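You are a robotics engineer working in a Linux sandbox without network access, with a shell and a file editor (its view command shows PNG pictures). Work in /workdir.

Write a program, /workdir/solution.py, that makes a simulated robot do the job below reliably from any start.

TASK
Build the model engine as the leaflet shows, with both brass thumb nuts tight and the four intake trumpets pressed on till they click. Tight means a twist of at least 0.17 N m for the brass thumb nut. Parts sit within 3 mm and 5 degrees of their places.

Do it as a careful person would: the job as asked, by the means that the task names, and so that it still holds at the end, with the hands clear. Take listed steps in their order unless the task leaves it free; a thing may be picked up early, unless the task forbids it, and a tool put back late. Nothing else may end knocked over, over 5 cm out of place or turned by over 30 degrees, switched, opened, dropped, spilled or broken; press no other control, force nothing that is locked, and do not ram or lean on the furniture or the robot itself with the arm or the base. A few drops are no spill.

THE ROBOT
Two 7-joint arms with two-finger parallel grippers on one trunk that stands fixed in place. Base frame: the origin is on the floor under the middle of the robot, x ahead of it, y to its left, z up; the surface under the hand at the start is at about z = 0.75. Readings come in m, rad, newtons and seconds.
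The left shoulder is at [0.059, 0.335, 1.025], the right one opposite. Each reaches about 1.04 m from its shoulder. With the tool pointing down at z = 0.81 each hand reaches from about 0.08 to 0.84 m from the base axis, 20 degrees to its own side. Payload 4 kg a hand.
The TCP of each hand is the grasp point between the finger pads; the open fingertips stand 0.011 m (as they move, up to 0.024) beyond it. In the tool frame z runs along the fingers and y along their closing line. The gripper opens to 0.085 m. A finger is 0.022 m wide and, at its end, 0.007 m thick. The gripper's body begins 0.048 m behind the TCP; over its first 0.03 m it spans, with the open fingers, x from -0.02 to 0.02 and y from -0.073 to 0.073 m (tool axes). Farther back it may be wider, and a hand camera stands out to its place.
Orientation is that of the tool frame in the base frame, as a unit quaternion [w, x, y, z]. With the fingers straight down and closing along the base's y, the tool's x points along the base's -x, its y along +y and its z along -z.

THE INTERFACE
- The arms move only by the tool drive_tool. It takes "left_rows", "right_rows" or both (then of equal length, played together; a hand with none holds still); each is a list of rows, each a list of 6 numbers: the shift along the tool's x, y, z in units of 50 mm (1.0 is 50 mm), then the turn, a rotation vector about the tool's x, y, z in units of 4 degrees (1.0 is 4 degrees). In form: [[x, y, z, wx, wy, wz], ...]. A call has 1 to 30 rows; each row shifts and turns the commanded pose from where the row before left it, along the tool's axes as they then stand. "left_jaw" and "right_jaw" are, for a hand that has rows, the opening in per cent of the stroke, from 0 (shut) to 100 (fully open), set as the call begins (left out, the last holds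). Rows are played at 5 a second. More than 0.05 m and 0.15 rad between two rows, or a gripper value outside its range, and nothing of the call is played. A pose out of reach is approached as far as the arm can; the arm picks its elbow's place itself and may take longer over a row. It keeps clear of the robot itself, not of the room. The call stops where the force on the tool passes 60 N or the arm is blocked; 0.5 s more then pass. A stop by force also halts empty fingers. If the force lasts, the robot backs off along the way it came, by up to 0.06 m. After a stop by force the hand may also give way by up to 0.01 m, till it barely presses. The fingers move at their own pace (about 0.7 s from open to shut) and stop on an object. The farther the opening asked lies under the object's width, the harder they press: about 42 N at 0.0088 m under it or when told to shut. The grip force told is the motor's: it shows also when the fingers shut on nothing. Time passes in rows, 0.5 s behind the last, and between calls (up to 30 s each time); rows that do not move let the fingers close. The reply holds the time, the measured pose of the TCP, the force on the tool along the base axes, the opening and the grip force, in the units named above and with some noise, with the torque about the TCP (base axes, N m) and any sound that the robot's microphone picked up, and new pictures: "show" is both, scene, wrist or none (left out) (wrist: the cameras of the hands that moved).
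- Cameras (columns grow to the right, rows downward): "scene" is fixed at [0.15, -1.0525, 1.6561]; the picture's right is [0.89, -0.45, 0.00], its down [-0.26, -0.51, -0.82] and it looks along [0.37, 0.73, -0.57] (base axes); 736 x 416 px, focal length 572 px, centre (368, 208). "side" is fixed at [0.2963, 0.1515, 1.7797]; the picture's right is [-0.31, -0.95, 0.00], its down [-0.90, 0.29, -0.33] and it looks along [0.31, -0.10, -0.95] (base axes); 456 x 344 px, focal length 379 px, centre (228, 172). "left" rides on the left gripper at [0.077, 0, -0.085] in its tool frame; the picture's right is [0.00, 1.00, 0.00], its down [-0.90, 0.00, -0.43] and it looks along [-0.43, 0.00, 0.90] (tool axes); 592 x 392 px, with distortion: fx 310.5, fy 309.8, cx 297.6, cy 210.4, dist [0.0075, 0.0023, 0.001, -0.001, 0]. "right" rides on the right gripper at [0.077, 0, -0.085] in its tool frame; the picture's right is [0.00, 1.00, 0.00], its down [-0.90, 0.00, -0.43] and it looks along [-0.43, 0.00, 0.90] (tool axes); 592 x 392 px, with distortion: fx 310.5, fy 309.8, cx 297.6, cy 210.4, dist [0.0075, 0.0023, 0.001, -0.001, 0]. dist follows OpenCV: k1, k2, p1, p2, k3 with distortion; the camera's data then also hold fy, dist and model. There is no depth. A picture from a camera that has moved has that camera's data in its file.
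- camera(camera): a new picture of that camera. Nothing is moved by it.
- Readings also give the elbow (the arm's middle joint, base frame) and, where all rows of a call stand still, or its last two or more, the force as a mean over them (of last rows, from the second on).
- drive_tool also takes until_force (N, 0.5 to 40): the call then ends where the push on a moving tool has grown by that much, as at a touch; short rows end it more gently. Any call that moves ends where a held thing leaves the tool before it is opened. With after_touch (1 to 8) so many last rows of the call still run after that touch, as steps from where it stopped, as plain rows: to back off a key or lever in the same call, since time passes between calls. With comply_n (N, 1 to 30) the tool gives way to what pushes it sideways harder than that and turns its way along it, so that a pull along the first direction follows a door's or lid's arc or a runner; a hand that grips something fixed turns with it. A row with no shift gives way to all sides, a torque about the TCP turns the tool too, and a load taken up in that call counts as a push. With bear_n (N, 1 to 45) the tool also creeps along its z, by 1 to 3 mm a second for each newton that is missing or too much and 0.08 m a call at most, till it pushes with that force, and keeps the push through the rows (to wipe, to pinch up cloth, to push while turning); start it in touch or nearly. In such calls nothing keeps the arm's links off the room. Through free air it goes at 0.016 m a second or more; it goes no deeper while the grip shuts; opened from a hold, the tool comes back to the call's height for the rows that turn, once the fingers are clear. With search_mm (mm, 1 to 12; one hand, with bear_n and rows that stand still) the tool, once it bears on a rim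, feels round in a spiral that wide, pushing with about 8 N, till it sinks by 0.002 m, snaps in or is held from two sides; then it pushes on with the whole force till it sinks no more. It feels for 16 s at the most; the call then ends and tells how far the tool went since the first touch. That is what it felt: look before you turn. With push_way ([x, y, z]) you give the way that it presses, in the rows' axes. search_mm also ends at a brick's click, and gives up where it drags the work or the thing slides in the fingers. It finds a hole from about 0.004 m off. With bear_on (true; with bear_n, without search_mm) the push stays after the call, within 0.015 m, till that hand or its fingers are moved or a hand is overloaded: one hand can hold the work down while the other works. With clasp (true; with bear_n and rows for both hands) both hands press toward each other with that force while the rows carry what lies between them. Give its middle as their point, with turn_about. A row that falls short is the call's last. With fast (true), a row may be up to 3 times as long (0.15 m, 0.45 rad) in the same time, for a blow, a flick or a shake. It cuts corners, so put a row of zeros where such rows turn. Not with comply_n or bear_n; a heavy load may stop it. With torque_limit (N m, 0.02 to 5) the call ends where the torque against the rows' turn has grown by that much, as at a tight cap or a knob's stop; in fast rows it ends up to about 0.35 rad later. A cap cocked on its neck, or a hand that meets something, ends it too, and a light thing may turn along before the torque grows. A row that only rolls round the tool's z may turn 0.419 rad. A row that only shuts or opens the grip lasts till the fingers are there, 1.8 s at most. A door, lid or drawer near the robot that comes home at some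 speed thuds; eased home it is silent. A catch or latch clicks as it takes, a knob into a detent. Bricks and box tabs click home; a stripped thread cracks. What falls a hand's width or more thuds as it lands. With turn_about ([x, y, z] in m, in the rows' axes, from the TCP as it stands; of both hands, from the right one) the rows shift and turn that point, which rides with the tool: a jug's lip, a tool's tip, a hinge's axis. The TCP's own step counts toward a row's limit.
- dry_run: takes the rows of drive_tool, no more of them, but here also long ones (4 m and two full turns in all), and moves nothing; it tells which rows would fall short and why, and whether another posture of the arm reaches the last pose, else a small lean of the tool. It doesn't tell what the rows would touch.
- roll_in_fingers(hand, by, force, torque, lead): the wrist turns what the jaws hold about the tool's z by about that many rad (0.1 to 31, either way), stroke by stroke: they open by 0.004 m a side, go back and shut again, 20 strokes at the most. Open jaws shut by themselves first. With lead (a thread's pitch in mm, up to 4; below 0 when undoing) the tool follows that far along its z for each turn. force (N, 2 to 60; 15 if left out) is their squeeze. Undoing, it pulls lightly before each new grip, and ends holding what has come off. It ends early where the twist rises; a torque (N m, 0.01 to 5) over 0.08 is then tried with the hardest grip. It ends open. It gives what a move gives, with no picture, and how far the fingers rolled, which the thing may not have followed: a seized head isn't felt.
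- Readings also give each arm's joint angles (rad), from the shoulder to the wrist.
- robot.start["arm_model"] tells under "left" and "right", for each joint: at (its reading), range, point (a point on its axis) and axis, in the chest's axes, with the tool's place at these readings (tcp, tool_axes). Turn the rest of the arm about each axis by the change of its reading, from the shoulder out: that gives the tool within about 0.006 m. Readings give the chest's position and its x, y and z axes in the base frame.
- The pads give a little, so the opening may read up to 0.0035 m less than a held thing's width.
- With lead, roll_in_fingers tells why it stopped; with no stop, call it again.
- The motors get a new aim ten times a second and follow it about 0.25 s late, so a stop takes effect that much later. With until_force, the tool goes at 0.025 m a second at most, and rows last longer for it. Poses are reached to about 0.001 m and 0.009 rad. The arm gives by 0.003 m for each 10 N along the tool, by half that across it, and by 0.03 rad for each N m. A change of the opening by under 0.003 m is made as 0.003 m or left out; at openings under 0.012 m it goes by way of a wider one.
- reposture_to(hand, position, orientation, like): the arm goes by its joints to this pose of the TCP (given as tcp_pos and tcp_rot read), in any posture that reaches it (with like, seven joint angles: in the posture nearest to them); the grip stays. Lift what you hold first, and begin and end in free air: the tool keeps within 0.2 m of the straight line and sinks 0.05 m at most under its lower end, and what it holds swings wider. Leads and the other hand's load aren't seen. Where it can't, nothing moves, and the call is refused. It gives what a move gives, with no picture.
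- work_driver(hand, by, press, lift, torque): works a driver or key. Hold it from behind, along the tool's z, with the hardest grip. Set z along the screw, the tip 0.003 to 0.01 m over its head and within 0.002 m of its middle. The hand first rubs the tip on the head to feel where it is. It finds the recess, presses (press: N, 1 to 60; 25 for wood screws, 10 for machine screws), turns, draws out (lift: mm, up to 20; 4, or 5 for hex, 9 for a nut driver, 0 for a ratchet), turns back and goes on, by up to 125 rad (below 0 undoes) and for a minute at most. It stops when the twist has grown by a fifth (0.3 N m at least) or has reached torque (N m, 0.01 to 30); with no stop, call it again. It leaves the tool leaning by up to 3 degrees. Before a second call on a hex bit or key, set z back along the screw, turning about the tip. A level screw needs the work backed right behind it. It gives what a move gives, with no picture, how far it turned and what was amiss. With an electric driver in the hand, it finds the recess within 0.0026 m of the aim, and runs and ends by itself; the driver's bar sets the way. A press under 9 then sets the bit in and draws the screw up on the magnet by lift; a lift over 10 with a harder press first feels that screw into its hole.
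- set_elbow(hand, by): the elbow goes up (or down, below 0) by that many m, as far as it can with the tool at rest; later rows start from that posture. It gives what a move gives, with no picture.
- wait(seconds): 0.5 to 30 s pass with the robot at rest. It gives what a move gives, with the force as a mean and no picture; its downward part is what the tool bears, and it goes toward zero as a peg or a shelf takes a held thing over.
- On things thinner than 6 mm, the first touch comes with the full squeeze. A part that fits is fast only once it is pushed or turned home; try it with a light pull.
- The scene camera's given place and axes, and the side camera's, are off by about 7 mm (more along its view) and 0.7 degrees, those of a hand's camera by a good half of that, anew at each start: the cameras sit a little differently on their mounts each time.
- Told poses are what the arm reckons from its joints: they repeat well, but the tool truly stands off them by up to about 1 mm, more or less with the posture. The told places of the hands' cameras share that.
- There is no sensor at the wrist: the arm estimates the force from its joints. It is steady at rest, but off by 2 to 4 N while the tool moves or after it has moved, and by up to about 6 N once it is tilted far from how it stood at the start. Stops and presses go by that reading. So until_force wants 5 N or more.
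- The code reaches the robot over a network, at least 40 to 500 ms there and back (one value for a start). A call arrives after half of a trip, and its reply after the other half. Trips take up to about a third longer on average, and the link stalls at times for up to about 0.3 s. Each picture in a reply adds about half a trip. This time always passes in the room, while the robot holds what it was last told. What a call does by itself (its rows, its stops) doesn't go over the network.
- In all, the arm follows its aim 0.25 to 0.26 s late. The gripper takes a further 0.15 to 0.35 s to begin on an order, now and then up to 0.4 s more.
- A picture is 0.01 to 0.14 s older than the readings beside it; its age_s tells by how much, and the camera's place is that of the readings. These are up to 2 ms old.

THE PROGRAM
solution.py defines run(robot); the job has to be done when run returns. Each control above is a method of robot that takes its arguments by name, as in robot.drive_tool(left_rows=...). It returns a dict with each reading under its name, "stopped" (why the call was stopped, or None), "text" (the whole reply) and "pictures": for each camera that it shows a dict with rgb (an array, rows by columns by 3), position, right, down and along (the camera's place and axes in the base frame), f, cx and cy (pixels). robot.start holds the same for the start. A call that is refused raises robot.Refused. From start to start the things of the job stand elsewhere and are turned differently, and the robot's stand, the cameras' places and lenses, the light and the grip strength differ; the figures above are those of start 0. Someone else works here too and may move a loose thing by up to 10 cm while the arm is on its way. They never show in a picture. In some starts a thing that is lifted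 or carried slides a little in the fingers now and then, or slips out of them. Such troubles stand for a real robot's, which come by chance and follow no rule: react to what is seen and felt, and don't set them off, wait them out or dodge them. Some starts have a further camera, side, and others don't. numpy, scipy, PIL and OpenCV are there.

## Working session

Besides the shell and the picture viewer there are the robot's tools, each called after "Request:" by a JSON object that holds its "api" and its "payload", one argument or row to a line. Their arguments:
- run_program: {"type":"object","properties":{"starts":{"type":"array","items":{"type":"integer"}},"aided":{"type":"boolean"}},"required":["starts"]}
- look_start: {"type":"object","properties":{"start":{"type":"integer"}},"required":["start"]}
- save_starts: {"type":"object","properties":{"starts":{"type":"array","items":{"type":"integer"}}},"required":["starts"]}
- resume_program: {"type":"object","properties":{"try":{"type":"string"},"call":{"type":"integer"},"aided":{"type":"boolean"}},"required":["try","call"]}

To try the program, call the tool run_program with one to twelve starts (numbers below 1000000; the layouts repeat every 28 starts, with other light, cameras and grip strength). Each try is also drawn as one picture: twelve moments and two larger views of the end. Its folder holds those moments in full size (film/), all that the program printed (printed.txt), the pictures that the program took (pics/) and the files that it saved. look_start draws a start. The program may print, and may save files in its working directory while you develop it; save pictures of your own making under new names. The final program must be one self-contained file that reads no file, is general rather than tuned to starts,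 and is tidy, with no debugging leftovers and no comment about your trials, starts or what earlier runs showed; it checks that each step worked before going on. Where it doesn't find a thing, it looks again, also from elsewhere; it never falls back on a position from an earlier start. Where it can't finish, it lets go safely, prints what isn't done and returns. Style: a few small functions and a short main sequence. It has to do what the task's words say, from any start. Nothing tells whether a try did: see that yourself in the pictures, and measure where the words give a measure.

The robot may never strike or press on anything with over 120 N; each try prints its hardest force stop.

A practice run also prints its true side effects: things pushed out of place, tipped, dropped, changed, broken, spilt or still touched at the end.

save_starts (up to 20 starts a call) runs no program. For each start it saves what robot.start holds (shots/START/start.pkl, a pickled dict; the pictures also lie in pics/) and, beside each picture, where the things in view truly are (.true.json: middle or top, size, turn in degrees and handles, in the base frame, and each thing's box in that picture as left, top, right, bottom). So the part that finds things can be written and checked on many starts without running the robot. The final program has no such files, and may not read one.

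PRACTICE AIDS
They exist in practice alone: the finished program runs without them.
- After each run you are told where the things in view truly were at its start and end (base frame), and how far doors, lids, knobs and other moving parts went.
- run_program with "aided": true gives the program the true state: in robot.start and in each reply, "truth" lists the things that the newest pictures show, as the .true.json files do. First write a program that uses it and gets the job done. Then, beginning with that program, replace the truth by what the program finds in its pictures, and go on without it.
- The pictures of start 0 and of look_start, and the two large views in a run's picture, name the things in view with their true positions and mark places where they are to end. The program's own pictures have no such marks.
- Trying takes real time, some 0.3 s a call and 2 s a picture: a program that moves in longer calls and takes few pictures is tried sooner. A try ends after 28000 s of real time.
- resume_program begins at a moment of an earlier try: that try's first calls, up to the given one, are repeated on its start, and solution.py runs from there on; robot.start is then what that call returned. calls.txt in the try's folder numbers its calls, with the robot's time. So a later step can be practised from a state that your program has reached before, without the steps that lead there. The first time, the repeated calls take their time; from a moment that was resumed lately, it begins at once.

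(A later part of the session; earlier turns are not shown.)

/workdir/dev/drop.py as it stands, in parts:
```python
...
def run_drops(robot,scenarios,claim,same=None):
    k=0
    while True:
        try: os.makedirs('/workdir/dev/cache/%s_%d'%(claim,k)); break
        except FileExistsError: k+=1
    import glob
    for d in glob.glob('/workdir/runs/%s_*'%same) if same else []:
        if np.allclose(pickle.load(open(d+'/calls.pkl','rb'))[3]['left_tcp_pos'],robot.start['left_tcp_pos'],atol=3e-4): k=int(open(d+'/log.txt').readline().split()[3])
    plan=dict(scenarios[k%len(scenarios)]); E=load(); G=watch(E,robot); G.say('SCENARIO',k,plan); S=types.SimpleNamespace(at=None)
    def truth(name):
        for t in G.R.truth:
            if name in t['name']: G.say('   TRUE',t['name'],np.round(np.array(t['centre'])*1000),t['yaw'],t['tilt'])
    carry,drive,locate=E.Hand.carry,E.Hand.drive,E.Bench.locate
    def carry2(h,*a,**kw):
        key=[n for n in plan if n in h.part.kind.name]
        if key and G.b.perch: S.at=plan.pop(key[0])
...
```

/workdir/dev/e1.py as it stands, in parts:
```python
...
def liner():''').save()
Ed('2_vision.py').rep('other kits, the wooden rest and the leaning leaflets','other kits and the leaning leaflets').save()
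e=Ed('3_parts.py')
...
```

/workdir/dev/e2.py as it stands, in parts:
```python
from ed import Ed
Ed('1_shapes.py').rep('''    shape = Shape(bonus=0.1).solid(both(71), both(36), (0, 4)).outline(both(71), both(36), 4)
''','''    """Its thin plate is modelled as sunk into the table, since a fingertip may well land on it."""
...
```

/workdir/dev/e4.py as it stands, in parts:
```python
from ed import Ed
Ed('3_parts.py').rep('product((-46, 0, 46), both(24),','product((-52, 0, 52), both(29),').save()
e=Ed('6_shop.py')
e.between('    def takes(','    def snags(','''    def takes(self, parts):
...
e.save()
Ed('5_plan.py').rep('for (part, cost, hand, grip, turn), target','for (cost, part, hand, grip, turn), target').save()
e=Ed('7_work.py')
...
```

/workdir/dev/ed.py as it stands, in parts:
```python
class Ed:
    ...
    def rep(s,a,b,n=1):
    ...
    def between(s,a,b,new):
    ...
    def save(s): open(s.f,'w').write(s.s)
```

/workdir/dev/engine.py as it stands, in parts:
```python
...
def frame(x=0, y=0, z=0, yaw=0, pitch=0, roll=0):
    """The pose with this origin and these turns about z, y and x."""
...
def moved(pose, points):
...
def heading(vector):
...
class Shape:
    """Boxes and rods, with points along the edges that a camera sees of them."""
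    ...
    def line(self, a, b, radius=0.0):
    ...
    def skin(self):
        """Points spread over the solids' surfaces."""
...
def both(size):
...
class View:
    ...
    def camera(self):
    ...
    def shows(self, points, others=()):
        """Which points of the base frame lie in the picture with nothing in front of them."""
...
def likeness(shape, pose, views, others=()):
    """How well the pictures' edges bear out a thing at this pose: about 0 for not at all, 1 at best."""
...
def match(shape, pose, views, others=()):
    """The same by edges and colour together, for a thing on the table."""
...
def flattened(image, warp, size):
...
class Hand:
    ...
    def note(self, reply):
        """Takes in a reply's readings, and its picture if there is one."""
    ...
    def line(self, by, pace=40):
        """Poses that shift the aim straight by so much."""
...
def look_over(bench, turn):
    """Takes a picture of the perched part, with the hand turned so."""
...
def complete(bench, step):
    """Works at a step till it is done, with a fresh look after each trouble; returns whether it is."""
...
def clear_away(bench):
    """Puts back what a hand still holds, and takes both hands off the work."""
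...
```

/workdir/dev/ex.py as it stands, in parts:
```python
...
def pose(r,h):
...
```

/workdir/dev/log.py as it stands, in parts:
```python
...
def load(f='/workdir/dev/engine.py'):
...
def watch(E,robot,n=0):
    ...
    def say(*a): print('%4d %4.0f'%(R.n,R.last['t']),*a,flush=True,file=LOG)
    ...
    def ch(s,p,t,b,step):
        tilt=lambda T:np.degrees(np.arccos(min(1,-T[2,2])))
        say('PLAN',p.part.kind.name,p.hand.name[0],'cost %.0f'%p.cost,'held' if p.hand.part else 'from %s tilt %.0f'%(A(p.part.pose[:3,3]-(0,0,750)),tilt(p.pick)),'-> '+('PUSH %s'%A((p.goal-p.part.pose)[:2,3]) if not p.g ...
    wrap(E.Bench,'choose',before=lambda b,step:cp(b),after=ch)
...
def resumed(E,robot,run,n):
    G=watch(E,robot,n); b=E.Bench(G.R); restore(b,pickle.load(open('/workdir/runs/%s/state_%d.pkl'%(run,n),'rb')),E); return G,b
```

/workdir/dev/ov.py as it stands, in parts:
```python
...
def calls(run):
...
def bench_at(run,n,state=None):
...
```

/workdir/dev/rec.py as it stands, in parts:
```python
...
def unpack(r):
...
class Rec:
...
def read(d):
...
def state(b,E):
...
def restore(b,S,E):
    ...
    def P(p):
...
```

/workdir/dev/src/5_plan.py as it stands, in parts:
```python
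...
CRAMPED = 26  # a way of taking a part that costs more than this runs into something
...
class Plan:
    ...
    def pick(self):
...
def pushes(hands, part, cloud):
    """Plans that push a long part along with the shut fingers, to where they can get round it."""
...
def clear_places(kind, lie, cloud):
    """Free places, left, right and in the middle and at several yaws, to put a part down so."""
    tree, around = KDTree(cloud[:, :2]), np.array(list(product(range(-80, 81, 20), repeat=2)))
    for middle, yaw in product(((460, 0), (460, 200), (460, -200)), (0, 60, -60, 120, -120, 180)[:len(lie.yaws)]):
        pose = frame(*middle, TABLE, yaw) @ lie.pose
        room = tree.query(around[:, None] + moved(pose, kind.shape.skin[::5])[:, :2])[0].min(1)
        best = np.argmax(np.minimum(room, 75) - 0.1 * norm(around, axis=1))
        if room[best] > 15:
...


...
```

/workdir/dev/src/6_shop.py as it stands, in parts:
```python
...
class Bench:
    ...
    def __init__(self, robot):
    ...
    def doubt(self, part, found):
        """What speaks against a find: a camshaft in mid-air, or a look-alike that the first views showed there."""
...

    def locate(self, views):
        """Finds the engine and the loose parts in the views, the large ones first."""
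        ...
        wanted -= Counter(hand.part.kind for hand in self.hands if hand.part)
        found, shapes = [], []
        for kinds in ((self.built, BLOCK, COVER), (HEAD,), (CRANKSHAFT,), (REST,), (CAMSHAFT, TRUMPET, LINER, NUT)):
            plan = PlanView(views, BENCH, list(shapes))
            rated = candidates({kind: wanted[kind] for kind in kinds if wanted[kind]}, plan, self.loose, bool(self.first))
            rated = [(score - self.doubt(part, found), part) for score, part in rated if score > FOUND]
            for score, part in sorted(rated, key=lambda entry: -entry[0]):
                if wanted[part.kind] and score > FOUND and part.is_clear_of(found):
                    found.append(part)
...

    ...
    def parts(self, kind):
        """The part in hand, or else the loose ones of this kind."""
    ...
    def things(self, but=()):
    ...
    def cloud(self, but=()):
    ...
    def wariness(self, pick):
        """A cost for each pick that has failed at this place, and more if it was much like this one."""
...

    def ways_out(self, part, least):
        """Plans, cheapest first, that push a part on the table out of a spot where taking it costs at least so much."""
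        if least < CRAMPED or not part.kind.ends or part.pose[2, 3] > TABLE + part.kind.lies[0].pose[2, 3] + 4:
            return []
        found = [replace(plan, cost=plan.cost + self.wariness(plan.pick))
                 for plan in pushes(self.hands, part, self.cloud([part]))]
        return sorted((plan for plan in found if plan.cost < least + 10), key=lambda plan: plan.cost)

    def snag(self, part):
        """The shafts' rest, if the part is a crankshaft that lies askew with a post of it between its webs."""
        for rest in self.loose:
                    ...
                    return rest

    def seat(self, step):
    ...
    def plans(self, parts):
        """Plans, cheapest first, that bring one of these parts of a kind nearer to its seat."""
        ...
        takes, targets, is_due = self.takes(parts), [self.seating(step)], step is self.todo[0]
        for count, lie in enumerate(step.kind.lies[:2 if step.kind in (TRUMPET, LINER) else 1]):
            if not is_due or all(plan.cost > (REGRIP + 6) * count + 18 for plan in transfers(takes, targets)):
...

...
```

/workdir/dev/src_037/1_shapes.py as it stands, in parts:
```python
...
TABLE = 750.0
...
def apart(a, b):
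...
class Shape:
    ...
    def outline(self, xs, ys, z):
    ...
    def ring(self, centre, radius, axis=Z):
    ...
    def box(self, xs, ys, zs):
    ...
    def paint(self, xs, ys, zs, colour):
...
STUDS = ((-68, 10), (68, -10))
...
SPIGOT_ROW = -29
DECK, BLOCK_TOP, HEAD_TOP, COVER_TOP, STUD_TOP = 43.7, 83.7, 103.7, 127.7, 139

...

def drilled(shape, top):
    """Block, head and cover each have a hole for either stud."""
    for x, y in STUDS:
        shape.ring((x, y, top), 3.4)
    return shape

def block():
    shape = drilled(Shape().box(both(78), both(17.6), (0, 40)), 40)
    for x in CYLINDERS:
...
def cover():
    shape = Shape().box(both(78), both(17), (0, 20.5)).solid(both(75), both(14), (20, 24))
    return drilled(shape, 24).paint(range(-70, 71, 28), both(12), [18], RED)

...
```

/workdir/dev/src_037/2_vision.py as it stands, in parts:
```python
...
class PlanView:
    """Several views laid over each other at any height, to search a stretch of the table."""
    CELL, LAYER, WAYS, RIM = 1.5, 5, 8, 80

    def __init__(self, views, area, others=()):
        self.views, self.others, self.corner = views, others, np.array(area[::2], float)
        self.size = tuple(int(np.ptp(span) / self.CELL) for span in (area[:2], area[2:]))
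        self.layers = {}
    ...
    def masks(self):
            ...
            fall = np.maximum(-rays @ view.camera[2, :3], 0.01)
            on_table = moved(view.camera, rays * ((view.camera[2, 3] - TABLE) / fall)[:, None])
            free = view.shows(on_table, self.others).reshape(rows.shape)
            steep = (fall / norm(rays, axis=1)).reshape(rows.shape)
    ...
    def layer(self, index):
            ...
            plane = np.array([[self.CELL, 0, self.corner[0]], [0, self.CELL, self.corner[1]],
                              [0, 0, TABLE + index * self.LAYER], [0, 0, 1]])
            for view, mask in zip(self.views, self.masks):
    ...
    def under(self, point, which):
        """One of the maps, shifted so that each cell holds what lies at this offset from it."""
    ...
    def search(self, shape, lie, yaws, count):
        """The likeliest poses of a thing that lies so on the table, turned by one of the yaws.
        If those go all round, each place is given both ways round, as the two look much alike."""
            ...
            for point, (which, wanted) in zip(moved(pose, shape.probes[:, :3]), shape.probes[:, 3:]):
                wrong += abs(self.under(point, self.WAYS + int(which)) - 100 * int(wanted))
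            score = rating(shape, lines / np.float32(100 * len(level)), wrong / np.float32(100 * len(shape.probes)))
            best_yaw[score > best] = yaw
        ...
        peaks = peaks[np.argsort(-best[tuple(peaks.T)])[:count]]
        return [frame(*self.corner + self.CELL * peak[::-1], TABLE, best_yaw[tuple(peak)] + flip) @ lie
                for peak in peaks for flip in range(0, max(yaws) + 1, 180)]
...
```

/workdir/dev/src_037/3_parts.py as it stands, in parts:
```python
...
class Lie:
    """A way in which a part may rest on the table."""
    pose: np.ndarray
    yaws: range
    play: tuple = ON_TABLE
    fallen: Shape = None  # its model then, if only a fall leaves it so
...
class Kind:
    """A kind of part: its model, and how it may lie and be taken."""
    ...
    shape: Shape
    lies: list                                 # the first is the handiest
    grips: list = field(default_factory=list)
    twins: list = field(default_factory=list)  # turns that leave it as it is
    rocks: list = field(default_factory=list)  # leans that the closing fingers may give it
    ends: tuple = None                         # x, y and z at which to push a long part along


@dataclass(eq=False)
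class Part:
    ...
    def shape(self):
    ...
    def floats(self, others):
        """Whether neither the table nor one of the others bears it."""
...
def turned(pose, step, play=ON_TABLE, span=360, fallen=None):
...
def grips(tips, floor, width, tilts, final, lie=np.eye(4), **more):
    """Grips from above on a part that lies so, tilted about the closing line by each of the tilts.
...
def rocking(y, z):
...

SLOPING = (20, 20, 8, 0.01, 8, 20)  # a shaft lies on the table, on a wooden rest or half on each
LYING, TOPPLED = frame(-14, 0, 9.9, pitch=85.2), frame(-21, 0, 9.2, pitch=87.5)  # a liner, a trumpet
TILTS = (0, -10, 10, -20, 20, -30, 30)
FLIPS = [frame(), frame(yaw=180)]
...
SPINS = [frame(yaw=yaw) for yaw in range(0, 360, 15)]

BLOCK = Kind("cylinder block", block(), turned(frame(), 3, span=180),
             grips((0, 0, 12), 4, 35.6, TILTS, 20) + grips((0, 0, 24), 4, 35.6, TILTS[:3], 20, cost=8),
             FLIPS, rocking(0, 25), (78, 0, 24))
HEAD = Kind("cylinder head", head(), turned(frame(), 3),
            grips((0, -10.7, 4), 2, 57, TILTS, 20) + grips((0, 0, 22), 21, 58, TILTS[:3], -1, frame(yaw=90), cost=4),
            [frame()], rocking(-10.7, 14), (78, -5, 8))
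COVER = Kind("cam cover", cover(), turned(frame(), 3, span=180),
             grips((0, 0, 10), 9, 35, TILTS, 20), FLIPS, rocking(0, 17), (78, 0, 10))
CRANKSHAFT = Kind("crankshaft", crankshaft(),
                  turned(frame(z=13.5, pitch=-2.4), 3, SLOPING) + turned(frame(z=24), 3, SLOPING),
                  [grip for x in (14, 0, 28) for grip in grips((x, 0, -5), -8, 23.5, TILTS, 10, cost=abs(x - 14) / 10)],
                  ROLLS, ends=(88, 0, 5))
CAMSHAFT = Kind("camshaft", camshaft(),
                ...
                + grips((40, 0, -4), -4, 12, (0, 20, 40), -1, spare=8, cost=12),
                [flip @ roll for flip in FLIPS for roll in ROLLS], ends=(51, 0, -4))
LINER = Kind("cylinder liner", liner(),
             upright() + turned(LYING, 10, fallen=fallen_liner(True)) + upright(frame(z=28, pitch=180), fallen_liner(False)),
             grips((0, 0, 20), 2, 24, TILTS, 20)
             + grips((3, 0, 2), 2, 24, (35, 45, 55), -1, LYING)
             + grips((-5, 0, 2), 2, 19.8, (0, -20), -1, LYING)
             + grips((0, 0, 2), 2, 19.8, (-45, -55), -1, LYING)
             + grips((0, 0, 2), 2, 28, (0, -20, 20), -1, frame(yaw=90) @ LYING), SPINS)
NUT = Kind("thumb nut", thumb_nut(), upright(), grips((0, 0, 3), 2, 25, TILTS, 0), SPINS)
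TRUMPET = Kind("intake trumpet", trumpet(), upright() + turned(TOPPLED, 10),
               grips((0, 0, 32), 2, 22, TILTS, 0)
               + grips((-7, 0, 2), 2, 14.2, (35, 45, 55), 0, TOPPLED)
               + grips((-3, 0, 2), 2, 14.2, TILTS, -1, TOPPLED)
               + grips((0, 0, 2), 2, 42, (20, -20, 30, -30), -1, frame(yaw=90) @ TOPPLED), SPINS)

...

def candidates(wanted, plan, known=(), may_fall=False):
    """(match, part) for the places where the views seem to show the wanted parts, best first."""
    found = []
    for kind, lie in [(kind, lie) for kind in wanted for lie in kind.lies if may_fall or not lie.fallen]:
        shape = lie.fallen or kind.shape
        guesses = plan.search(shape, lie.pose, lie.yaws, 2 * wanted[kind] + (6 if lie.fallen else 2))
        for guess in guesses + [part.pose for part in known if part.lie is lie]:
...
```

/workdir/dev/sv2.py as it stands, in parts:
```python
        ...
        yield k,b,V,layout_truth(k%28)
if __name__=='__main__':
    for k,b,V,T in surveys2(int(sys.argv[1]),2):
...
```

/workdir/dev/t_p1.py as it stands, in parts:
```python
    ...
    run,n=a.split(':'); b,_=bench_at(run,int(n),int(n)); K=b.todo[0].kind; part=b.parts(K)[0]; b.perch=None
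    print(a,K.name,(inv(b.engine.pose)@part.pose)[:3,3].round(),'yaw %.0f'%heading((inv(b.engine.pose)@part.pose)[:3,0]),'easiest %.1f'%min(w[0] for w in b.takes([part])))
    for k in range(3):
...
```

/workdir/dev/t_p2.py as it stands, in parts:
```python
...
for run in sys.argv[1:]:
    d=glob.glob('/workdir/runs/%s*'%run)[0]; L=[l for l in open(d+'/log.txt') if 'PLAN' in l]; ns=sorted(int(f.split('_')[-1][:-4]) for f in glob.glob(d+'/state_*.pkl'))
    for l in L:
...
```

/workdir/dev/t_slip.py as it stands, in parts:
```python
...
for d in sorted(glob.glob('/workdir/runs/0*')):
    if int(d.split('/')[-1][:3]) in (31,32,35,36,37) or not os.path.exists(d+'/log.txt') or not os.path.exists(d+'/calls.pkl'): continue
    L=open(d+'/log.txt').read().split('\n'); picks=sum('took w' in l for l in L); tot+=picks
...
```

View /workdir/view/a.png

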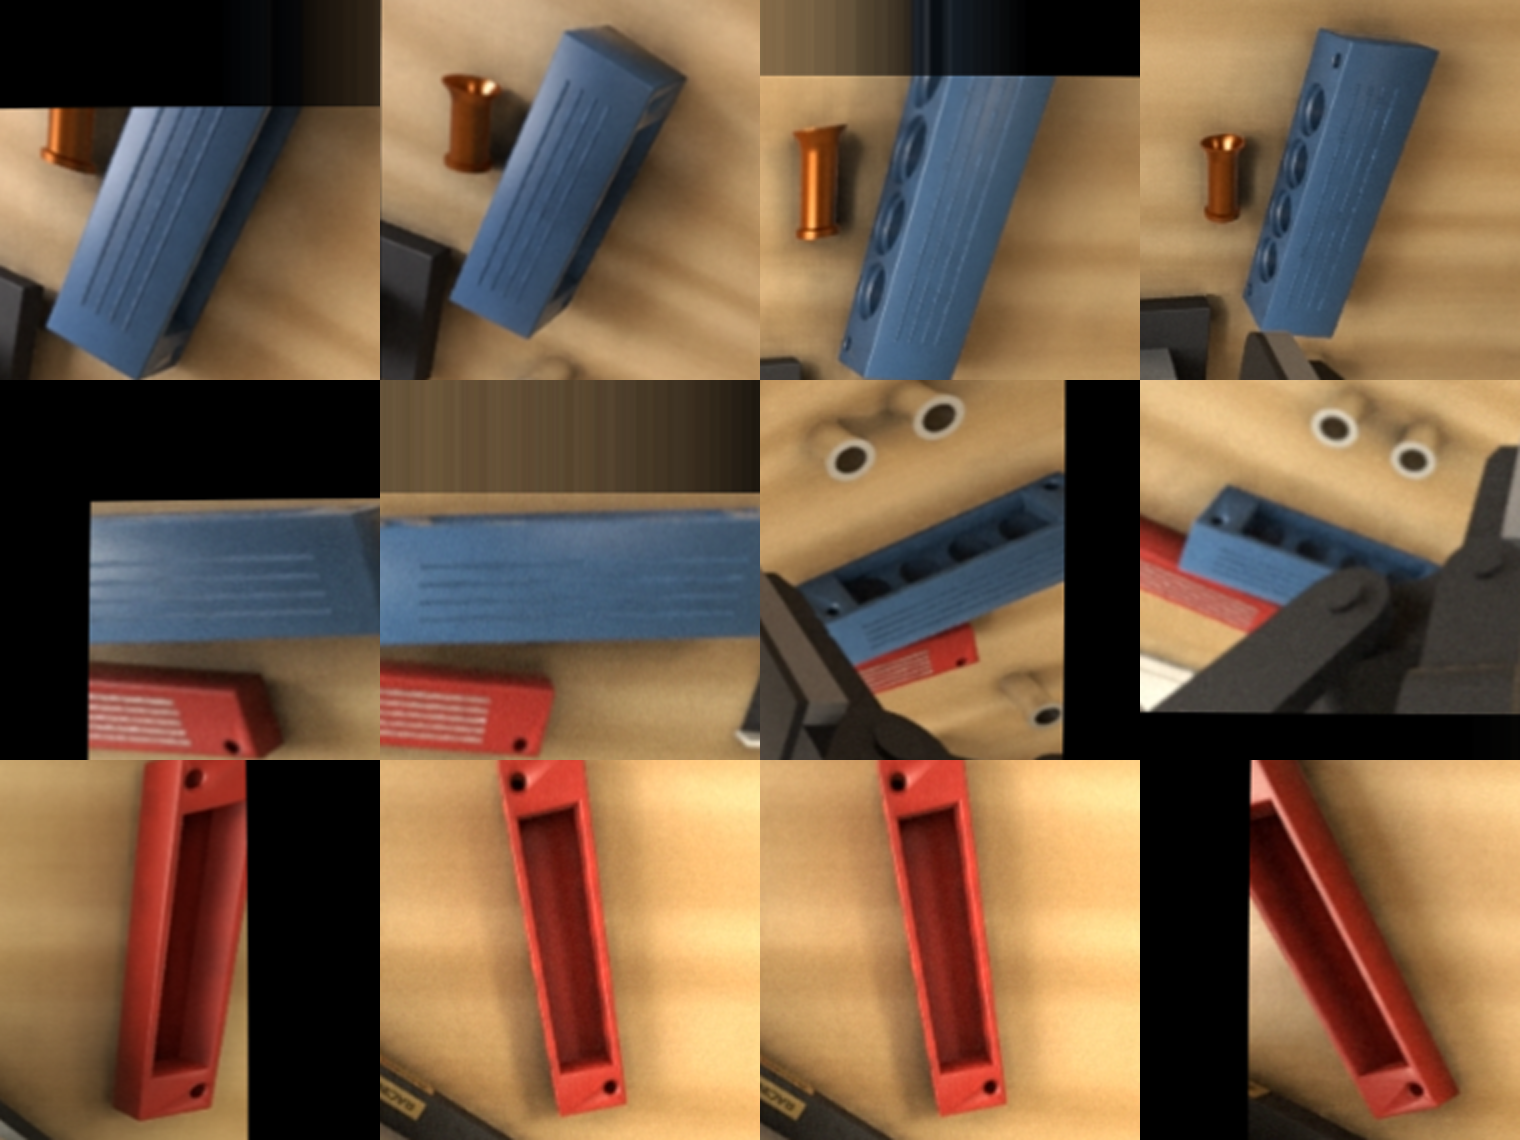

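```bash
cd /workdir/dev; cat > t_b2.py <<'E'
from ov import *
T=[]
def rect(v,P,W=90,H=30,s=8):
    plane=P@np.array([[1/s,0,-W],[0,-1/s,H],[0,0,0],[0,0,1]]); im=flattened(v.image,v.lens@inv(v.camera)[:3]@plane,(2*W*s,2*H*s))
    im=np.uint8(np.clip(im*1.5,0,255))
    for x in range(-80,81,10): cv2.line(im,((x+W)*s,0),((x+W)*s,12+10*(x==0)),(255,255,0),1)
    for y in range(-25,26,5): cv2.line(im,(0,(H-y)*s),(40+30*(y==0),(H-y)*s),(255,255,0),1)
    return im
for run,n,name,z,w in (('037_start112',91,'block',35.2,20),('037_start114',255,'cover',24,17)):
    b,v=bench_at(run,n); P=[p for p in b.loose if name in p.kind.name][0]
    S=Shape().box(both(78),both(w),(0,z)); pose=fit(S,P.pose,[v]); print(pose[:3,3],likeness(S,pose,[v])); T.append(rect(v,pose@frame(z=z)))
b,_=bench_at('037_start117',179,179); d,C=calls('037_start117'); P=[p for p in b.loose if 'block' in p.kind.name][0]; V=[]
for k in [k for k in sorted(C) if 150<k<=179 and len(C[k][3].get('pictures',{}))==2]:
    r=unpack(C[k][3])
    for h in b.hands: h.note(r); V.append(h.view)
S=Shape().box(both(78),both(20),(0,35.2)); pose=fit(S,P.pose,V); V=[v for v in V if v.shows(moved(pose,[(0,0,18),(60,0,18)])).all()]
v=max(V,key=lambda v:(lambda e:e[1]/norm(e))(moved(inv(pose),v.camera[:3,3]))); T.append(rect(v,pose@frame(0,20,17.6,roll=-90)))
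cv2.imwrite('/workdir/view/a.png',np.vstack(T)[...,::-1])
E
python t_b2.py
```

```text
[480.93  47.65 749.76] 0.8115855273045118
[381.64 133.48 750.03] 0.7566641379795152
```

View /workdir/view/a.png

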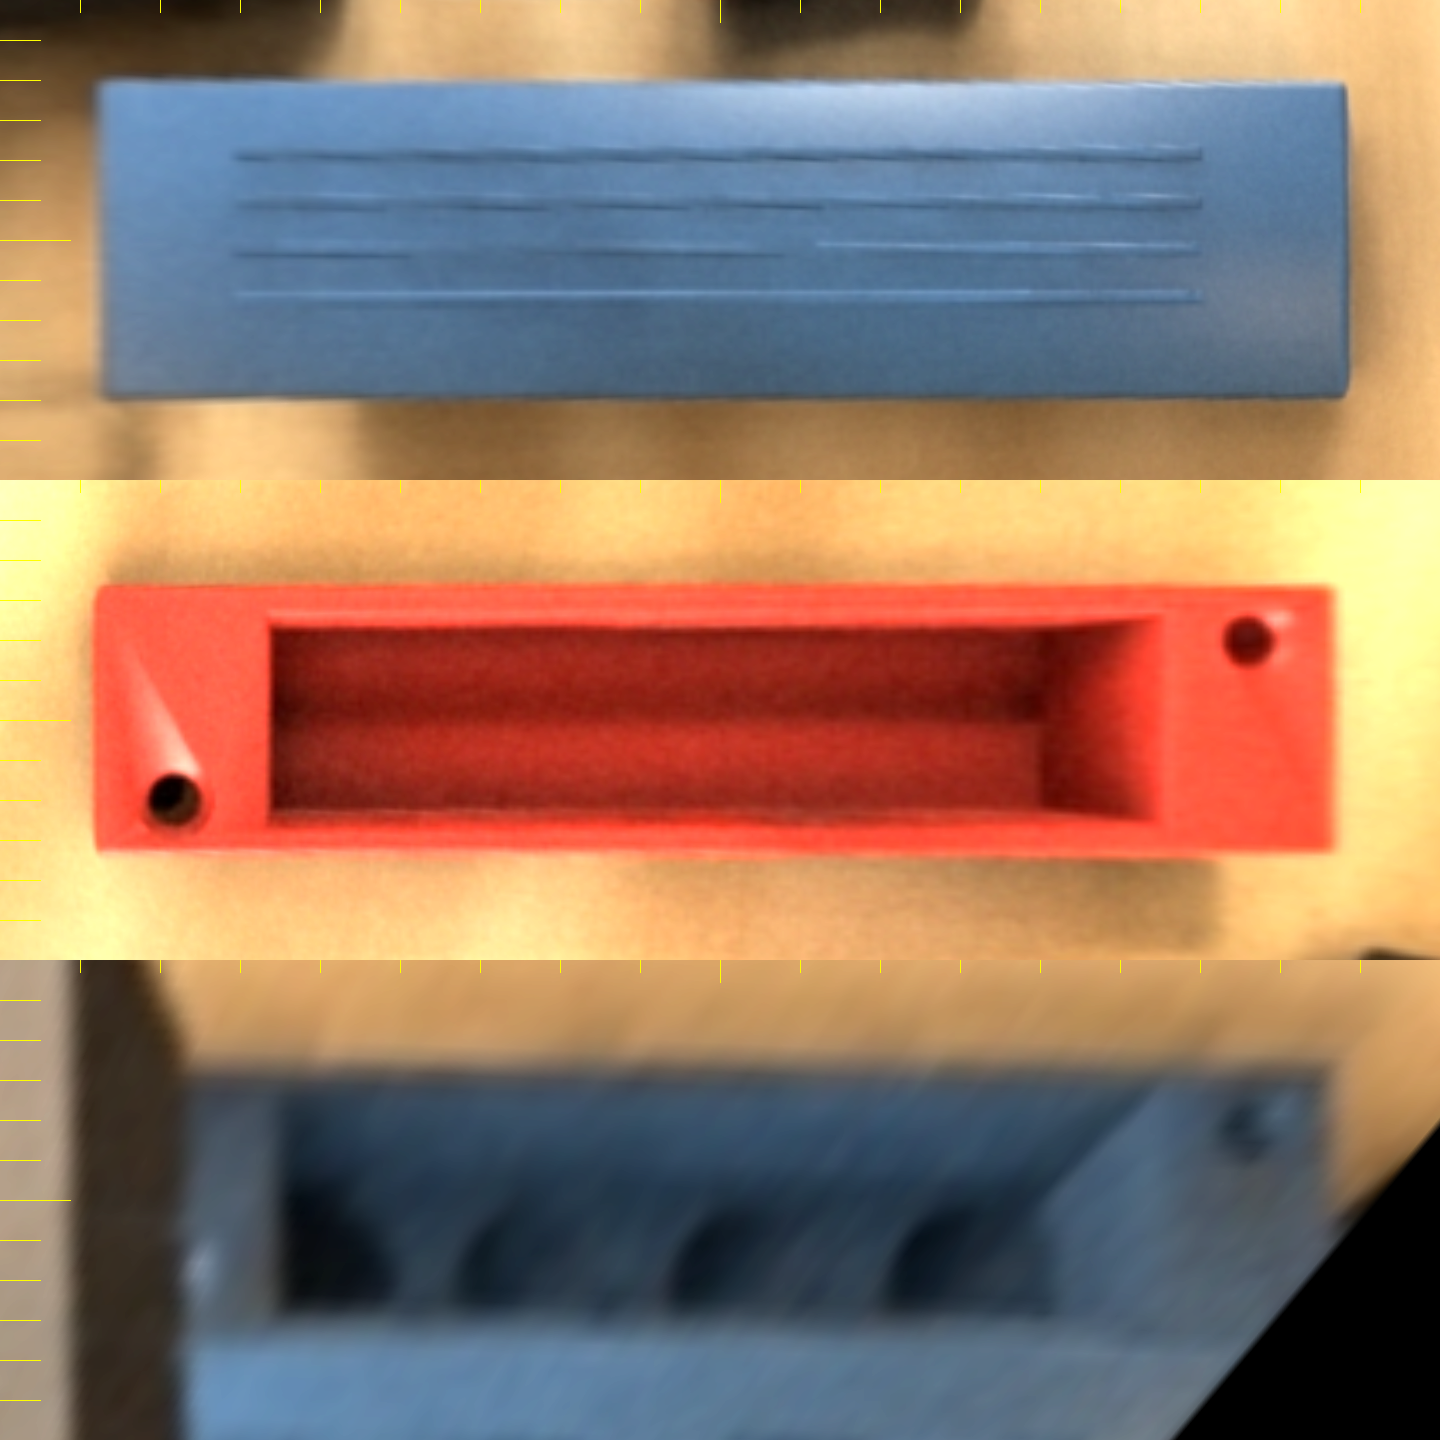

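```bash
cd /workdir/dev; python - <<'E'
from ed import Ed
e=Ed('1_shapes.py')
e.rep("DECK, BLOCK_TOP, HEAD_TOP, COVER_TOP, STUD_TOP = 43.7,","PLINTH, DECK, BLOCK_TOP, HEAD_TOP, COVER_TOP, STUD_TOP = 15, 43.7,")
e.rep("""def drilled(shape, top):
    \"\"\"Block, head and cover each have a hole for either stud.\"\"\"
    for x, y in STUDS:
        shape.ring((x, y, top), 3.4)
""","""def drilled(shape, top):
    \"\"\"Block, head and cover each have a hole for either stud.\"\"\"
    for (x, y), z in product(STUDS, (0, top)):
        shape.ring((x, y, z), 3.4)
""")
e.rep("drilled(Shape().box(both(78), both(17.6), (0, 40)), 40)","drilled(Shape().box(both(78), both(17.6), (0, 40)), 40).outline(both(56), both(15), 0)")
e.rep("return drilled(shape, 24).paint(","return drilled(shape, 24).outline(both(56), both(12.5), 0).paint(")
e.save()
e=Ed('2_vision.py')
e.rep('''"""Several views laid over each other at any height, to search a stretch of the table."""''','''"""Several views laid over each other at any height, to search a stretch of the table or of a higher floor."""''')
e.rep("""    def __init__(self, views, area, others=()):
        self.views, self.others, self.corner = views, others, np.array(area[::2], float)
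""","""    def __init__(self, views, area, others=(), floor=TABLE):
        self.views, self.others, self.floor, self.corner = views, others, floor, np.array(area[::2], float)
""")
e.rep("""            on_table = moved(view.camera, rays * ((view.camera[2, 3] - TABLE) / fall)[:, None])
            free = view.shows(on_table, self.others)""","""            on_floor = moved(view.camera, rays * ((view.camera[2, 3] - self.floor) / fall)[:, None])
            free = view.shows(on_floor, self.others)""")
e.rep("[0, 0, TABLE + index * self.LAYER], [0, 0, 1]","[0, 0, self.floor + index * self.LAYER], [0, 0, 1]")
e.rep("a thing that lies so on the table, turned","a thing that lies so on the floor, turned")
e.rep("""                wrong += abs(self.under(point, self.WAYS + int(which)) - 100 * int(wanted))
""","""                if wanted or self.floor == TABLE:
                    wrong += abs(self.under(point, self.WAYS + int(which)) - 100 * int(wanted))
""")
e.rep("peak[::-1], TABLE, best_yaw","peak[::-1], self.floor, best_yaw")
e.save()
e=Ed('3_parts.py')
e.rep("""    yaws: range
""","""    yaws: range  # at which it is searched for
""")
e.rep("""    lies: list                                 # the first is the handiest
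""","""    lies: list                                 # the handiest first
""")
e.rep("""    ends: tuple = None                         # x, y and z at which to push a long part along
""","""    ends: tuple = None                         # x, y and z at which to push a long part along
    stages: int = 1                            # in how many of the lies it may be put down
""")
e.rep("""SLOPING = (""","""def with_tumbles(kind, width, height, depth):
    \"\"\"Adds a long box's lies after a fall, and grips so deep that right it by way of standing it on end.\"\"\"
    on_side, over = frame(0, height / 2, width / 2, roll=90), frame(z=height, roll=180)
    kind.lies += [Lie(frame(-height / 2, 0, 78, pitch=90), range(0), fallen=kind.shape)]
    kind.lies += turned(on_side, 3, fallen=kind.shape) + turned(over, 3, span=180, fallen=kind.shape)
    for lie, across, top in ((frame(), width, height), (on_side, height, width), (over, width, height)):
        kind.grips += grips((0, 0, top - depth), 3, across, (0, -40, 40, -50, 50), -1, lie, cost=6)
    return replace(kind, stages=3)


SLOPING = (""")
e.between('BLOCK = Kind(','HEAD = Kind(','''BLOCK = with_tumbles(Kind("cylinder block", block(), turned(frame(), 3, span=180),
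                          grips((0, 0, 12), 4, 35.6, TILTS, 20) + grips((0, 0, 24), 4, 35.6, TILTS[:3], 20, cost=8),
                          FLIPS, rocking(0, 25), (78, 0, 24)), 35.6, 40, 15)
''')
e.between('COVER = Kind(','CRANKSHAFT = Kind(','''COVER = with_tumbles(Kind("cam cover", cover(), turned(frame(), 3, span=180),
                          grips((0, 0, 10), 9, 35, TILTS, 20), FLIPS, rocking(0, 17), (78, 0, 10)), 35, 24, 24)
''')
e.rep("-1, frame(yaw=90) @ LYING), SPINS)","-1, frame(yaw=90) @ LYING), SPINS, stages=2)")
e.rep("-1, frame(yaw=90) @ TOPPLED), SPINS)","-1, frame(yaw=90) @ TOPPLED), SPINS, stages=2)")
e.rep("def candidates(wanted, plan, known=(), may_fall=False):","def candidates(wanted, plan, known=(), fallen=None):")
e.rep('''show the wanted parts, best first."""''','''show the wanted parts, best first.
    Those of the fallen kind may lie in any way."""''')
e.rep("if may_fall or not lie.fallen]","if kind is fallen or not lie.fallen]")
e.rep("2 * wanted[kind] + (6 if lie.fallen else 2))","2 * wanted[kind] + (6 if lie.fallen and not kind.ends else 2))")
e.save()
e=Ed('5_plan.py')
e.rep("(0, 60, -60, 120, -120, 180)[:len(lie.yaws)]):","[0] if len(lie.yaws) == 1 else range(0, 360, 60)):")
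e.save()
e=Ed('6_shop.py')
e.rep('''    def locate(self, views):''','''    def on_engine(self, views):
        """(match, part) for the places on the engine to which the part that is due may have fallen."""
        step, (x, y, z), engine = self.todo[0], self.engine.pose[:3, 3], [(self.built.shape, self.engine.pose)]
        for level in (PLINTH, step.level):
            plan = PlanView(views, (x - 170, x + 170, y - 170, y + 170), engine, z + level)
            for score, part in candidates({step.kind: 2}, plan, fallen=step.kind):
                if not part.floats([self.engine]) and apart(part.pose, self.seat(step)) > 10:
                    yield max(score, likeness(part.shape, part.pose, views, engine) - 0.2), part

    def locate(self, views):''')
e.rep("""        found, shapes = [], []
""","""        found, shapes, fallen = [], [], self.first and self.todo[0].kind
""")
e.rep("""plan, self.loose, bool(self.first))
""","""plan, self.loose, fallen)
            rated += self.on_engine(views) if fallen in kinds and wanted[fallen] else []
""")
e.rep("step.kind.lies[:2 if step.kind in (TRUMPET, LINER) else 1]","step.kind.lies[:step.kind.stages]")
e.between("    def ways_out(","    def snag(",'''    def ways_out(self, part, least):
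        """Plans, cheapest first, that push a part out of a spot where taking it costs at least so much."""
        is_raised = part.pose[2, 3] > TABLE + part.lie.pose[2, 3] + 4 or part.lie is not part.kind.lies[0]
        if least < CRAMPED or not part.kind.ends or is_raised and part.floats([self.engine]):
            return []
        found = [replace(plan, cost=plan.cost + self.wariness(plan.pick))
                 for plan in pushes(self.hands, part, self.cloud([part]))]
        return sorted((plan for plan in found if plan.cost < least + 10), key=lambda plan: plan.cost)

''')
e.save()
E
grep -n "def pushes" -A8 src/5_plan.py
```

```text
74:def pushes(hands, part, cloud):
75-    """Plans that push a long part along with the shut fingers, to where they can get round it."""
76-    x, y, z = part.kind.ends
77-    for end in both(1):
78-        ways = list(product(hands, grips((-y, end * (x + 20), z), z, 0, TILTS, -1, frame(yaw=90), spare=0)))
79-        costs = np.zeros(len(ways))
80-        for far in range(0, 181, 30):
81-            goal = shifted(part.pose, -end * far * part.pose[:3, 0] * (1, 1, 0))
82-            if far and part.shape.gap(moved(inv(goal), cloud)).min() < -4:
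```

```bash
cd /workdir/dev; python - <<'E'
from ed import Ed
e=Ed('6_shop.py')
e.between("        is_raised = part.pose","            return []","""        if least < CRAMPED or not (part.kind.ends and part.lie.yaws) or part.floats([self.engine]):
""")
e.save()
e=Ed('5_plan.py')
e.rep("""    x, y, z = part.kind.ends
    for end in both(1):
        ways = list(product(hands, grips((-y, end * (x + 20), z), z, 0, TILTS, -1, frame(yaw=90), spare=0)))
""","""    (x, y, z), across = part.kind.ends, frame(yaw=90) @ part.lie.pose
    for end in both(1):
        ways = list(product(hands, grips((-y, end * (x + 20), z), z, 0, TILTS, -1, across, spare=0)))
""")
e.save()
e=Ed('3_parts.py')
e.rep("ends=(88, 0, 5)","ends=(88, 0, 18)").rep("ends=(51, 0, -4)","ends=(51, 0, 2)")
e.rep("# x, y and z at which to push a long part along","# x, y and height at which to push a long part along")
e.save()
E
python build.py; cat > t_d1.py <<'E'
"""t_d1.py run:n:first_n ... : locate after a drop, with the first views restored"""
from ov import *
import resource
def views_at(b,C,n,back=12):
    V=[]; ks=[k for k in sorted(C) if 0<k<=n and len(C[k][3].get('pictures',{}))==2][-6:]
    for k in ks:
        r=unpack(C[k][3])
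        for h in b.hands: h.note(r); V.append(h.view)
    return V,ks
def after(a,quiet=False):
    run,n=a.split(':'); n=int(n); d,C=calls(run); n0=int([l for l in open(d+'/log.txt') if 'LOCATE' in l][0].split()[0])
    b0,_=bench_at(run,n0,n0); V0,_=views_at(b0,C,n0); b,_=bench_at(run,n,n); b.first=V0,b0.things(); V,ks=views_at(b,C,n); K=b.todo[0].kind; b.loose=[p for p in b.loose if p.kind is not K]
    T={(t['name'],tuple(np.round(t['centre'],2))):t for k in ks for t in C[k][3].get('truth',[]) if K.name in t['name']}
    seen=[]; doubt=b.doubt
    def d2(p,f):
        x=doubt(p,f)
        if p.kind is K: seen.append((p,x))
        return x
    b.doubt=d2; t=time.process_time(); b.locate(V); print('==',a,K.name,'%.0fs'%(time.process_time()-t),'mem',resource.getrusage(0).ru_maxrss//1000,[(np.round(np.array(t['centre'])*1000).tolist(),t['yaw'],t['tilt']) for t in T.values()])
    eng=[(b.built.shape,b.engine.pose)]; R=[(max(match(p.shape,p.pose,V,eng),(likeness(p.shape,p.pose,V,eng)-.2)*(p.pose[2,3]-p.lie.pose[2,3]>758)),x,p) for p,x in seen]; last=[]
    for s,x,p in sorted(R,key=lambda r:r[1]-r[0]):
        if len(last)<len(T)+3 and not any(q.lie is p.lie and apart(q.pose,p.pose)<3 and q.pose[:3,0]@p.pose[:3,0]>0 for q in last):
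            last.append(p); print('  ','*' if p in b.loose else ' ','%.2f -%.2f'%(s,x),'lie',K.lies.index(p.lie),moved(p.pose,p.shape.skin.mean(0)*(0,0,1)).round(),'yaw %.0f'%heading(p.pose[:3,0]))
    return b
if __name__=='__main__':
    for a in sys.argv[1:]:
        b=after(a); K=b.todo[0].kind; b.perch=None
        if b.parts(K):
            t=time.process_time(); P=b.plans(b.parts(K))
            for p in P[:1]: print('   PLAN %.0f'%p.cost,p.hand.name,'w',p.grip.width,'tilt %.0f'%np.degrees(np.arccos(-p.pick[2,2])),'to',(p.goal-p.part.pose)[:2,3].round(),'stage%d'%K.lies.index(p.lie) if p.lie else 'seat','%.1fs'%(time.process_time()-t))
E
(python t_d1.py 037_start112:47 037_start117:50 037_start114:251 036_start112:$(grep LOCATE ../runs/036_start112/log.txt | sed -n 3p | awk '{print $1}') > /tmp/a.txt 2>&1 &  python t_d1.py 037_start113:27 037_start116:32 037_start118:30 037_start114:60 > /tmp/b.txt 2>&1; wait); cat /tmp/a.txt /tmp/b.txt
```

```text
== 037_start112:47 cylinder block 31s mem 526 [([481.0, 48.0, 768.0], 174.0, 90)]
   * 0.86 -0.00 lie 2 [481.  48. 767.] yaw -6
     0.75 -0.00 lie 2 [481.  48. 768.] yaw 174
     0.54 -0.00 lie 2 [ 611. -104.  768.] yaw 94
     0.30 -0.00 lie 0 [ 612. -102.  770.] yaw 94
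   PLAN 77 right w 40 tilt 51 to [-123. -188.] stage1 3.6s
== 037_start117:50 cylinder block 31s mem 591 [([629.0, 171.0, 768.0], -88.0, 90)]
   * 0.86 -0.00 lie 2 [630. 171. 768.] yaw 92
     0.71 -0.00 lie 2 [630. 171. 768.] yaw -88
     0.51 -0.00 lie 2 [ 608. -127.  768.] yaw 96
     0.45 -0.01 lie 2 [629. 203. 768.] yaw 92
   PLAN 63 left w 40 tilt 50 to [-120. -113.] stage1 3.7s
== 037_start114:251 cam cover 31s mem 651 [([382.0, 133.0, 762.0], 12.0, 180)]
   * 0.92 -0.00 lie 3 [381. 133. 760.] yaw 12
     0.73 -0.00 lie 3 [360. 129. 760.] yaw 12
     0.67 -0.00 lie 3 [367. 130. 760.] yaw 12
     0.66 -0.00 lie 0 [382. 134. 764.] yaw 12
   PLAN 67 left w 35 tilt 40 to [113.  97.] stage1 3.9s
== 036_start112:83 cylinder liner 28s mem 694 [([835.0, 236.0, 764.0], 45.0, 0), ([816.0, 186.0, 764.0], 139.0, 0), ([605.0, 67.0, 764.0], -81.0, 0), ([722.0, -89.0, 767.0], -142.0, 85)]
   * 0.59 -0.00 lie 0 [815. 186. 768.] yaw -0
   * 0.59 -0.00 lie 0 [834. 236. 768.] yaw -0
   * 0.47 -0.00 lie 0 [605.  67. 768.] yaw -0
     0.35 -0.33 lie 2 [815. 186. 760.] yaw -180
     0.25 -0.24 lie 1 [ 567. -458.  761.] yaw 176
     0.32 -0.31 lie 1 [628. 287. 761.] yaw -2
     0.24 -0.23 lie 1 [617. 287. 761.] yaw -1
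   PLAN 7 right w 24 tilt 10 to [   0. -126.] seat 0.9s
== 037_start113:27 crankshaft 34s mem 530 [([603.0, 117.0, 803.0], -97.0, 6)]
   * 0.36 -0.02 lie 0 [601. 117. 805.] yaw -98
     0.25 -0.02 lie 1 [597. 118. 818.] yaw -100
   PLAN 8 left w 23.5 tilt 2 to [-7.  2.] seat 1.1s
== 037_start116:32 crankshaft 35s mem 584 [([628.0, 20.0, 780.0], -90.0, 9)]
   * 0.52 -0.03 lie 0 [628.  21. 779.] yaw -89
     0.27 -0.02 lie 1 [627.  24. 786.] yaw -89
   PLAN 15 left w 0 tilt 10 to [  1. -90.] stage0 16.7s
== 037_start118:30 crankshaft 35s mem 637 [([635.0, 15.0, 780.0], -98.0, 83)]
   * 0.54 -0.01 lie 0 [635.  15. 779.] yaw -98
     0.29 -0.02 lie 1 [637.  17. 775.] yaw -98
     0.25 -0.00 lie 1 [632.  14. 787.] yaw -96
   PLAN 14 left w 0 tilt 10 to [-12. -89.] stage0 16.2s
== 037_start114:60 cylinder liner 28s mem 717 [([528.0, 239.0, 764.0], 142.0, 0), ([462.0, 131.0, 761.0], -123.0, 85), ([818.0, 280.0, 764.0], 30.0, 0), ([570.0, 151.0, 764.0], 82.0, 0)]
   * 0.54 -0.00 lie 0 [817. 281. 768.] yaw -0
   * 0.52 -0.00 lie 0 [569. 152. 768.] yaw 0
   * 0.48 -0.00 lie 1 [458. 134. 761.] yaw 141
   * 0.47 -0.00 lie 0 [527. 240. 768.] yaw -0
     0.31 -0.00 lie 1 [465. 128. 761.] yaw -41
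     0.30 -0.17 lie 1 [672. 381. 761.] yaw -179
     0.43 -0.31 lie 1 [649. 382. 761.] yaw 175
   PLAN 6 left w 24 tilt 10 to [ -30. -193.] seat 1.1s
```

```bash
cd /workdir/dev; python - <<'E'
from ed import Ed
e=Ed('6_shop.py')
e.rep("key=lambda entry: -entry[0]):\n                if wanted","key=lambda entry: -entry[0] - (entry[1].kind is self.built)):\n                if wanted")
e.save()
E
python build.py; cat > redo.py <<'E'
"""resume harness: finds which recorded moment this is, restores the bench, relocates and finishes the step"""
from log import *
import glob
def views_at(b,C,n):
    V=[]
    for k in [k for k in sorted(C) if 0<k<=n and len(C[k][3].get('pictures',{}))==2][-6:]:
        r=unpack(C[k][3])
        for h in b.hands: h.note(r); V.append(h.view)
    return V
def redo(robot,cases,steps=1,relocate=True):
    best=None
    for run,n in cases:
        d=glob.glob('/workdir/runs/%s*'%run)[0]; C={c[0]:c for c in read(d)}; r=C[n][3]
        miss=abs(r['t']-robot.start['t'])+1e3*np.abs(np.subtract(r['left_tcp_pos'],robot.start['left_tcp_pos'])).max()
        if not best or miss<best[0]: best=miss,d,C,n
    miss,d,C,n=best; E=load(); G,b=resumed(E,robot,d.split('/')[-1],n); G.say('REDO',d,n,miss)
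    n0=int([l for l in open(d+'/log.txt') if 'LOCATE' in l][0].split()[0]); S=state(b,E)
    restore(b,pickle.load(open(d+'/state_%d.pkl'%n0,'rb')),E); first=views_at(b,C,n0),b.things(); restore(b,S,E); b.first=first
    if relocate:
        V=views_at(b,C,n); b.loose=[p for p in b.loose if p.kind is not b.todo[0].kind]; b.locate(V); del V
    del C,best
    for h in b.hands: h.note({**robot.start,'pictures':{}}); h.aim=h.pose
    if b.perch: E.look_over(b,0)
    for step in b.todo[:steps]:
        if not E.complete(b,step): G.say('FAILED',step.kind.name); break
    E.clear_away(b); G.say('END')
E
cat > ../solution.py <<'E'
import sys; sys.path.insert(0,'/workdir/dev')
from redo import *
def run(robot):
    redo(robot,[('037_start112',47),('037_start113',27),('037_start116',32),('037_start118',30),('037_start114',251),('037_start117',50)])
E
sed -n '45,50p' ../runs/037_start112/calls.txt | cut -c1-150
```

```text
45 115.4 s drive_tool
46 117.6 s drive_tool
47 119.8 s drive_tool
48 147.6 s drive_tool
49 151.7 s drive_tool
50 153.3 s drive_tool
```

Request:
{"api": "resume_program", "payload": {
  "try": "037_start112",
  "call": 47,
  "aided": true
}}

```text
start 112: the program ran to its end; ended at 269 s after 51 calls; force stops 0; side effects: none; picture: runs/038_start112/film.png
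truly, at the start (base frame, m): engine crankcase middle [0.608, -0.101, 0.82], turned -86.0 degrees; crankshaft middle [0.742, -0.079, 0.775], turned -87.0 degrees; cylinder block middle [0.449, 0.158, 0.77], turned -156.0 degrees; cylinder liner middle [0.835, 0.236, 0.764], turned 45.0 degrees; cylinder liner middle [0.816, 0.186, 0.764], turned 139.0 degrees; cylinder liner middle [0.605, 0.067, 0.764], turned -81.0 degrees; cylinder liner middle [0.51, -0.11, 0.764], turned -155.0 degrees; cylinder head middle [0.604, -0.304, 0.767], turned -95.0 degrees; camshaft middle [0.755, -0.395, 0.757], turned -49.0 degrees; cam cover middle [0.715, 0.133, 0.762], turned -84.0 degrees; brass thumb nut middle [0.726, -0.218, 0.757], turned -43.0 degrees; brass thumb nut middle [0.45, -0.212, 0.757], turned 15.0 degrees; intake trumpet middle [0.48, 0.012, 0.76], turned -62.0 degrees; intake trumpet middle [0.727, -0.303, 0.76], turned 102.0 degrees; intake trumpet middle [0.673, -0.247, 0.76], turned 165.0 degrees; intake trumpet middle [0.796, -0.32, 0.76], turned 82.0 degrees
truly, at the end (base frame, m): engine crankcase middle [0.608, -0.101, 0.82], turned -86.0 degrees; crankshaft middle [0.608, -0.101, 0.789], turned -86.0 degrees; cylinder block middle [0.608, -0.101, 0.814], turned 94.0 degrees; cylinder liner middle [0.835, 0.236, 0.764], turned 45.0 degrees; cylinder liner middle [0.816, 0.186, 0.764], turned 139.0 degrees; cylinder liner middle [0.605, 0.067, 0.764], turned -81.0 degrees; cylinder liner middle [0.51, -0.11, 0.764], turned -155.0 degrees; cylinder head middle [0.604, -0.304, 0.767], turned -95.0 degrees; camshaft middle [0.755, -0.395, 0.757], turned -49.0 degrees; cam cover middle [0.715, 0.133, 0.762], turned -84.0 degrees; brass thumb nut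 middle [0.726, -0.218, 0.757], turned -43.0 degrees; brass thumb nut middle [0.45, -0.212, 0.757], turned 15.0 degrees; intake trumpet middle [0.477, -0.004, 0.76], turned -82.0 degrees; intake trumpet middle [0.727, -0.303, 0.76], turned 102.0 degrees; intake trumpet middle [0.673, -0.247, 0.76], turned 165.0 degrees; intake trumpet middle [0.796, -0.32, 0.76], turned 82.0 degrees
```

Request:
{"api": "resume_program", "payload": {
  "try": "037_start116",
  "call": 32,
  "aided": true
}}

```text
start 116: the program ran to its end; ended at 752 s after 181 calls; force stops 0; side effects: none; picture: runs/039_start116/film.png
truly, at the start (base frame, m): engine crankcase middle [0.595, 0.02, 0.82], turned -90.0 degrees; crankshaft middle [0.747, 0.014, 0.775], turned -88.0 degrees; cylinder block middle [0.476, 0.217, 0.77], turned -149.0 degrees; cylinder liner middle [0.543, 0.353, 0.764], turned -98.0 degrees; cylinder liner middle [0.484, -0.003, 0.764], turned -175.0 degrees; cylinder liner middle [0.784, 0.369, 0.764], turned 103.0 degrees; cylinder liner middle [0.762, 0.155, 0.764], turned 2.0 degrees; cylinder head middle [0.48, -0.226, 0.767], turned 176.0 degrees; camshaft middle [0.714, -0.109, 0.757], turned -179.0 degrees; cam cover middle [0.706, 0.23, 0.762], turned -84.0 degrees; brass thumb nut middle [0.814, -0.307, 0.757], turned 58.0 degrees; brass thumb nut middle [0.715, -0.213, 0.757], turned 47.0 degrees; intake trumpet middle [0.585, -0.132, 0.76], turned 132.0 degrees; intake trumpet middle [0.425, 0.023, 0.76], turned 39.0 degrees; intake trumpet middle [0.701, -0.312, 0.76], turned -100.0 degrees; intake trumpet middle [0.65, -0.157, 0.76], turned -3.0 degrees
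truly, at the end (base frame, m): engine crankcase middle [0.55, 0.213, 0.82], turned -64.0 degrees; crankshaft middle [0.583, 0.23, 0.78], turned -62.0 degrees; cylinder block middle [0.433, 0.254, 0.77], turned -110.0 degrees; cylinder liner middle [0.543, 0.353, 0.764], turned -98.0 degrees; cylinder liner middle [0.484, -0.003, 0.764], turned -175.0 degrees; cylinder liner middle [0.784, 0.369, 0.764], turned 103.0 degrees; cylinder liner middle [0.762, 0.155, 0.764], turned 2.0 degrees; cylinder head middle [0.48, -0.226, 0.767], turned 176.0 degrees; camshaft middle [0.714, -0.109, 0.757], turned -179.0 degrees; cam cover middle [0.706, 0.23, 0.762], turned -84.0 degrees; brass thumb nut middle [0.814, -0.307, 0.757], turned 58.0 degrees; brass thumb nut middle [0.715, -0.213, 0.757], turned 47.0 degrees; intake trumpet middle [0.585, -0.132, 0.76], turned 132.0 degrees; intake trumpet middle [0.425, 0.023, 0.76], turned 39.0 degrees; intake trumpet middle [0.701, -0.312, 0.76], turned -100.0 degrees; intake trumpet middle [0.65, -0.157, 0.76], turned -3.0 degrees
```

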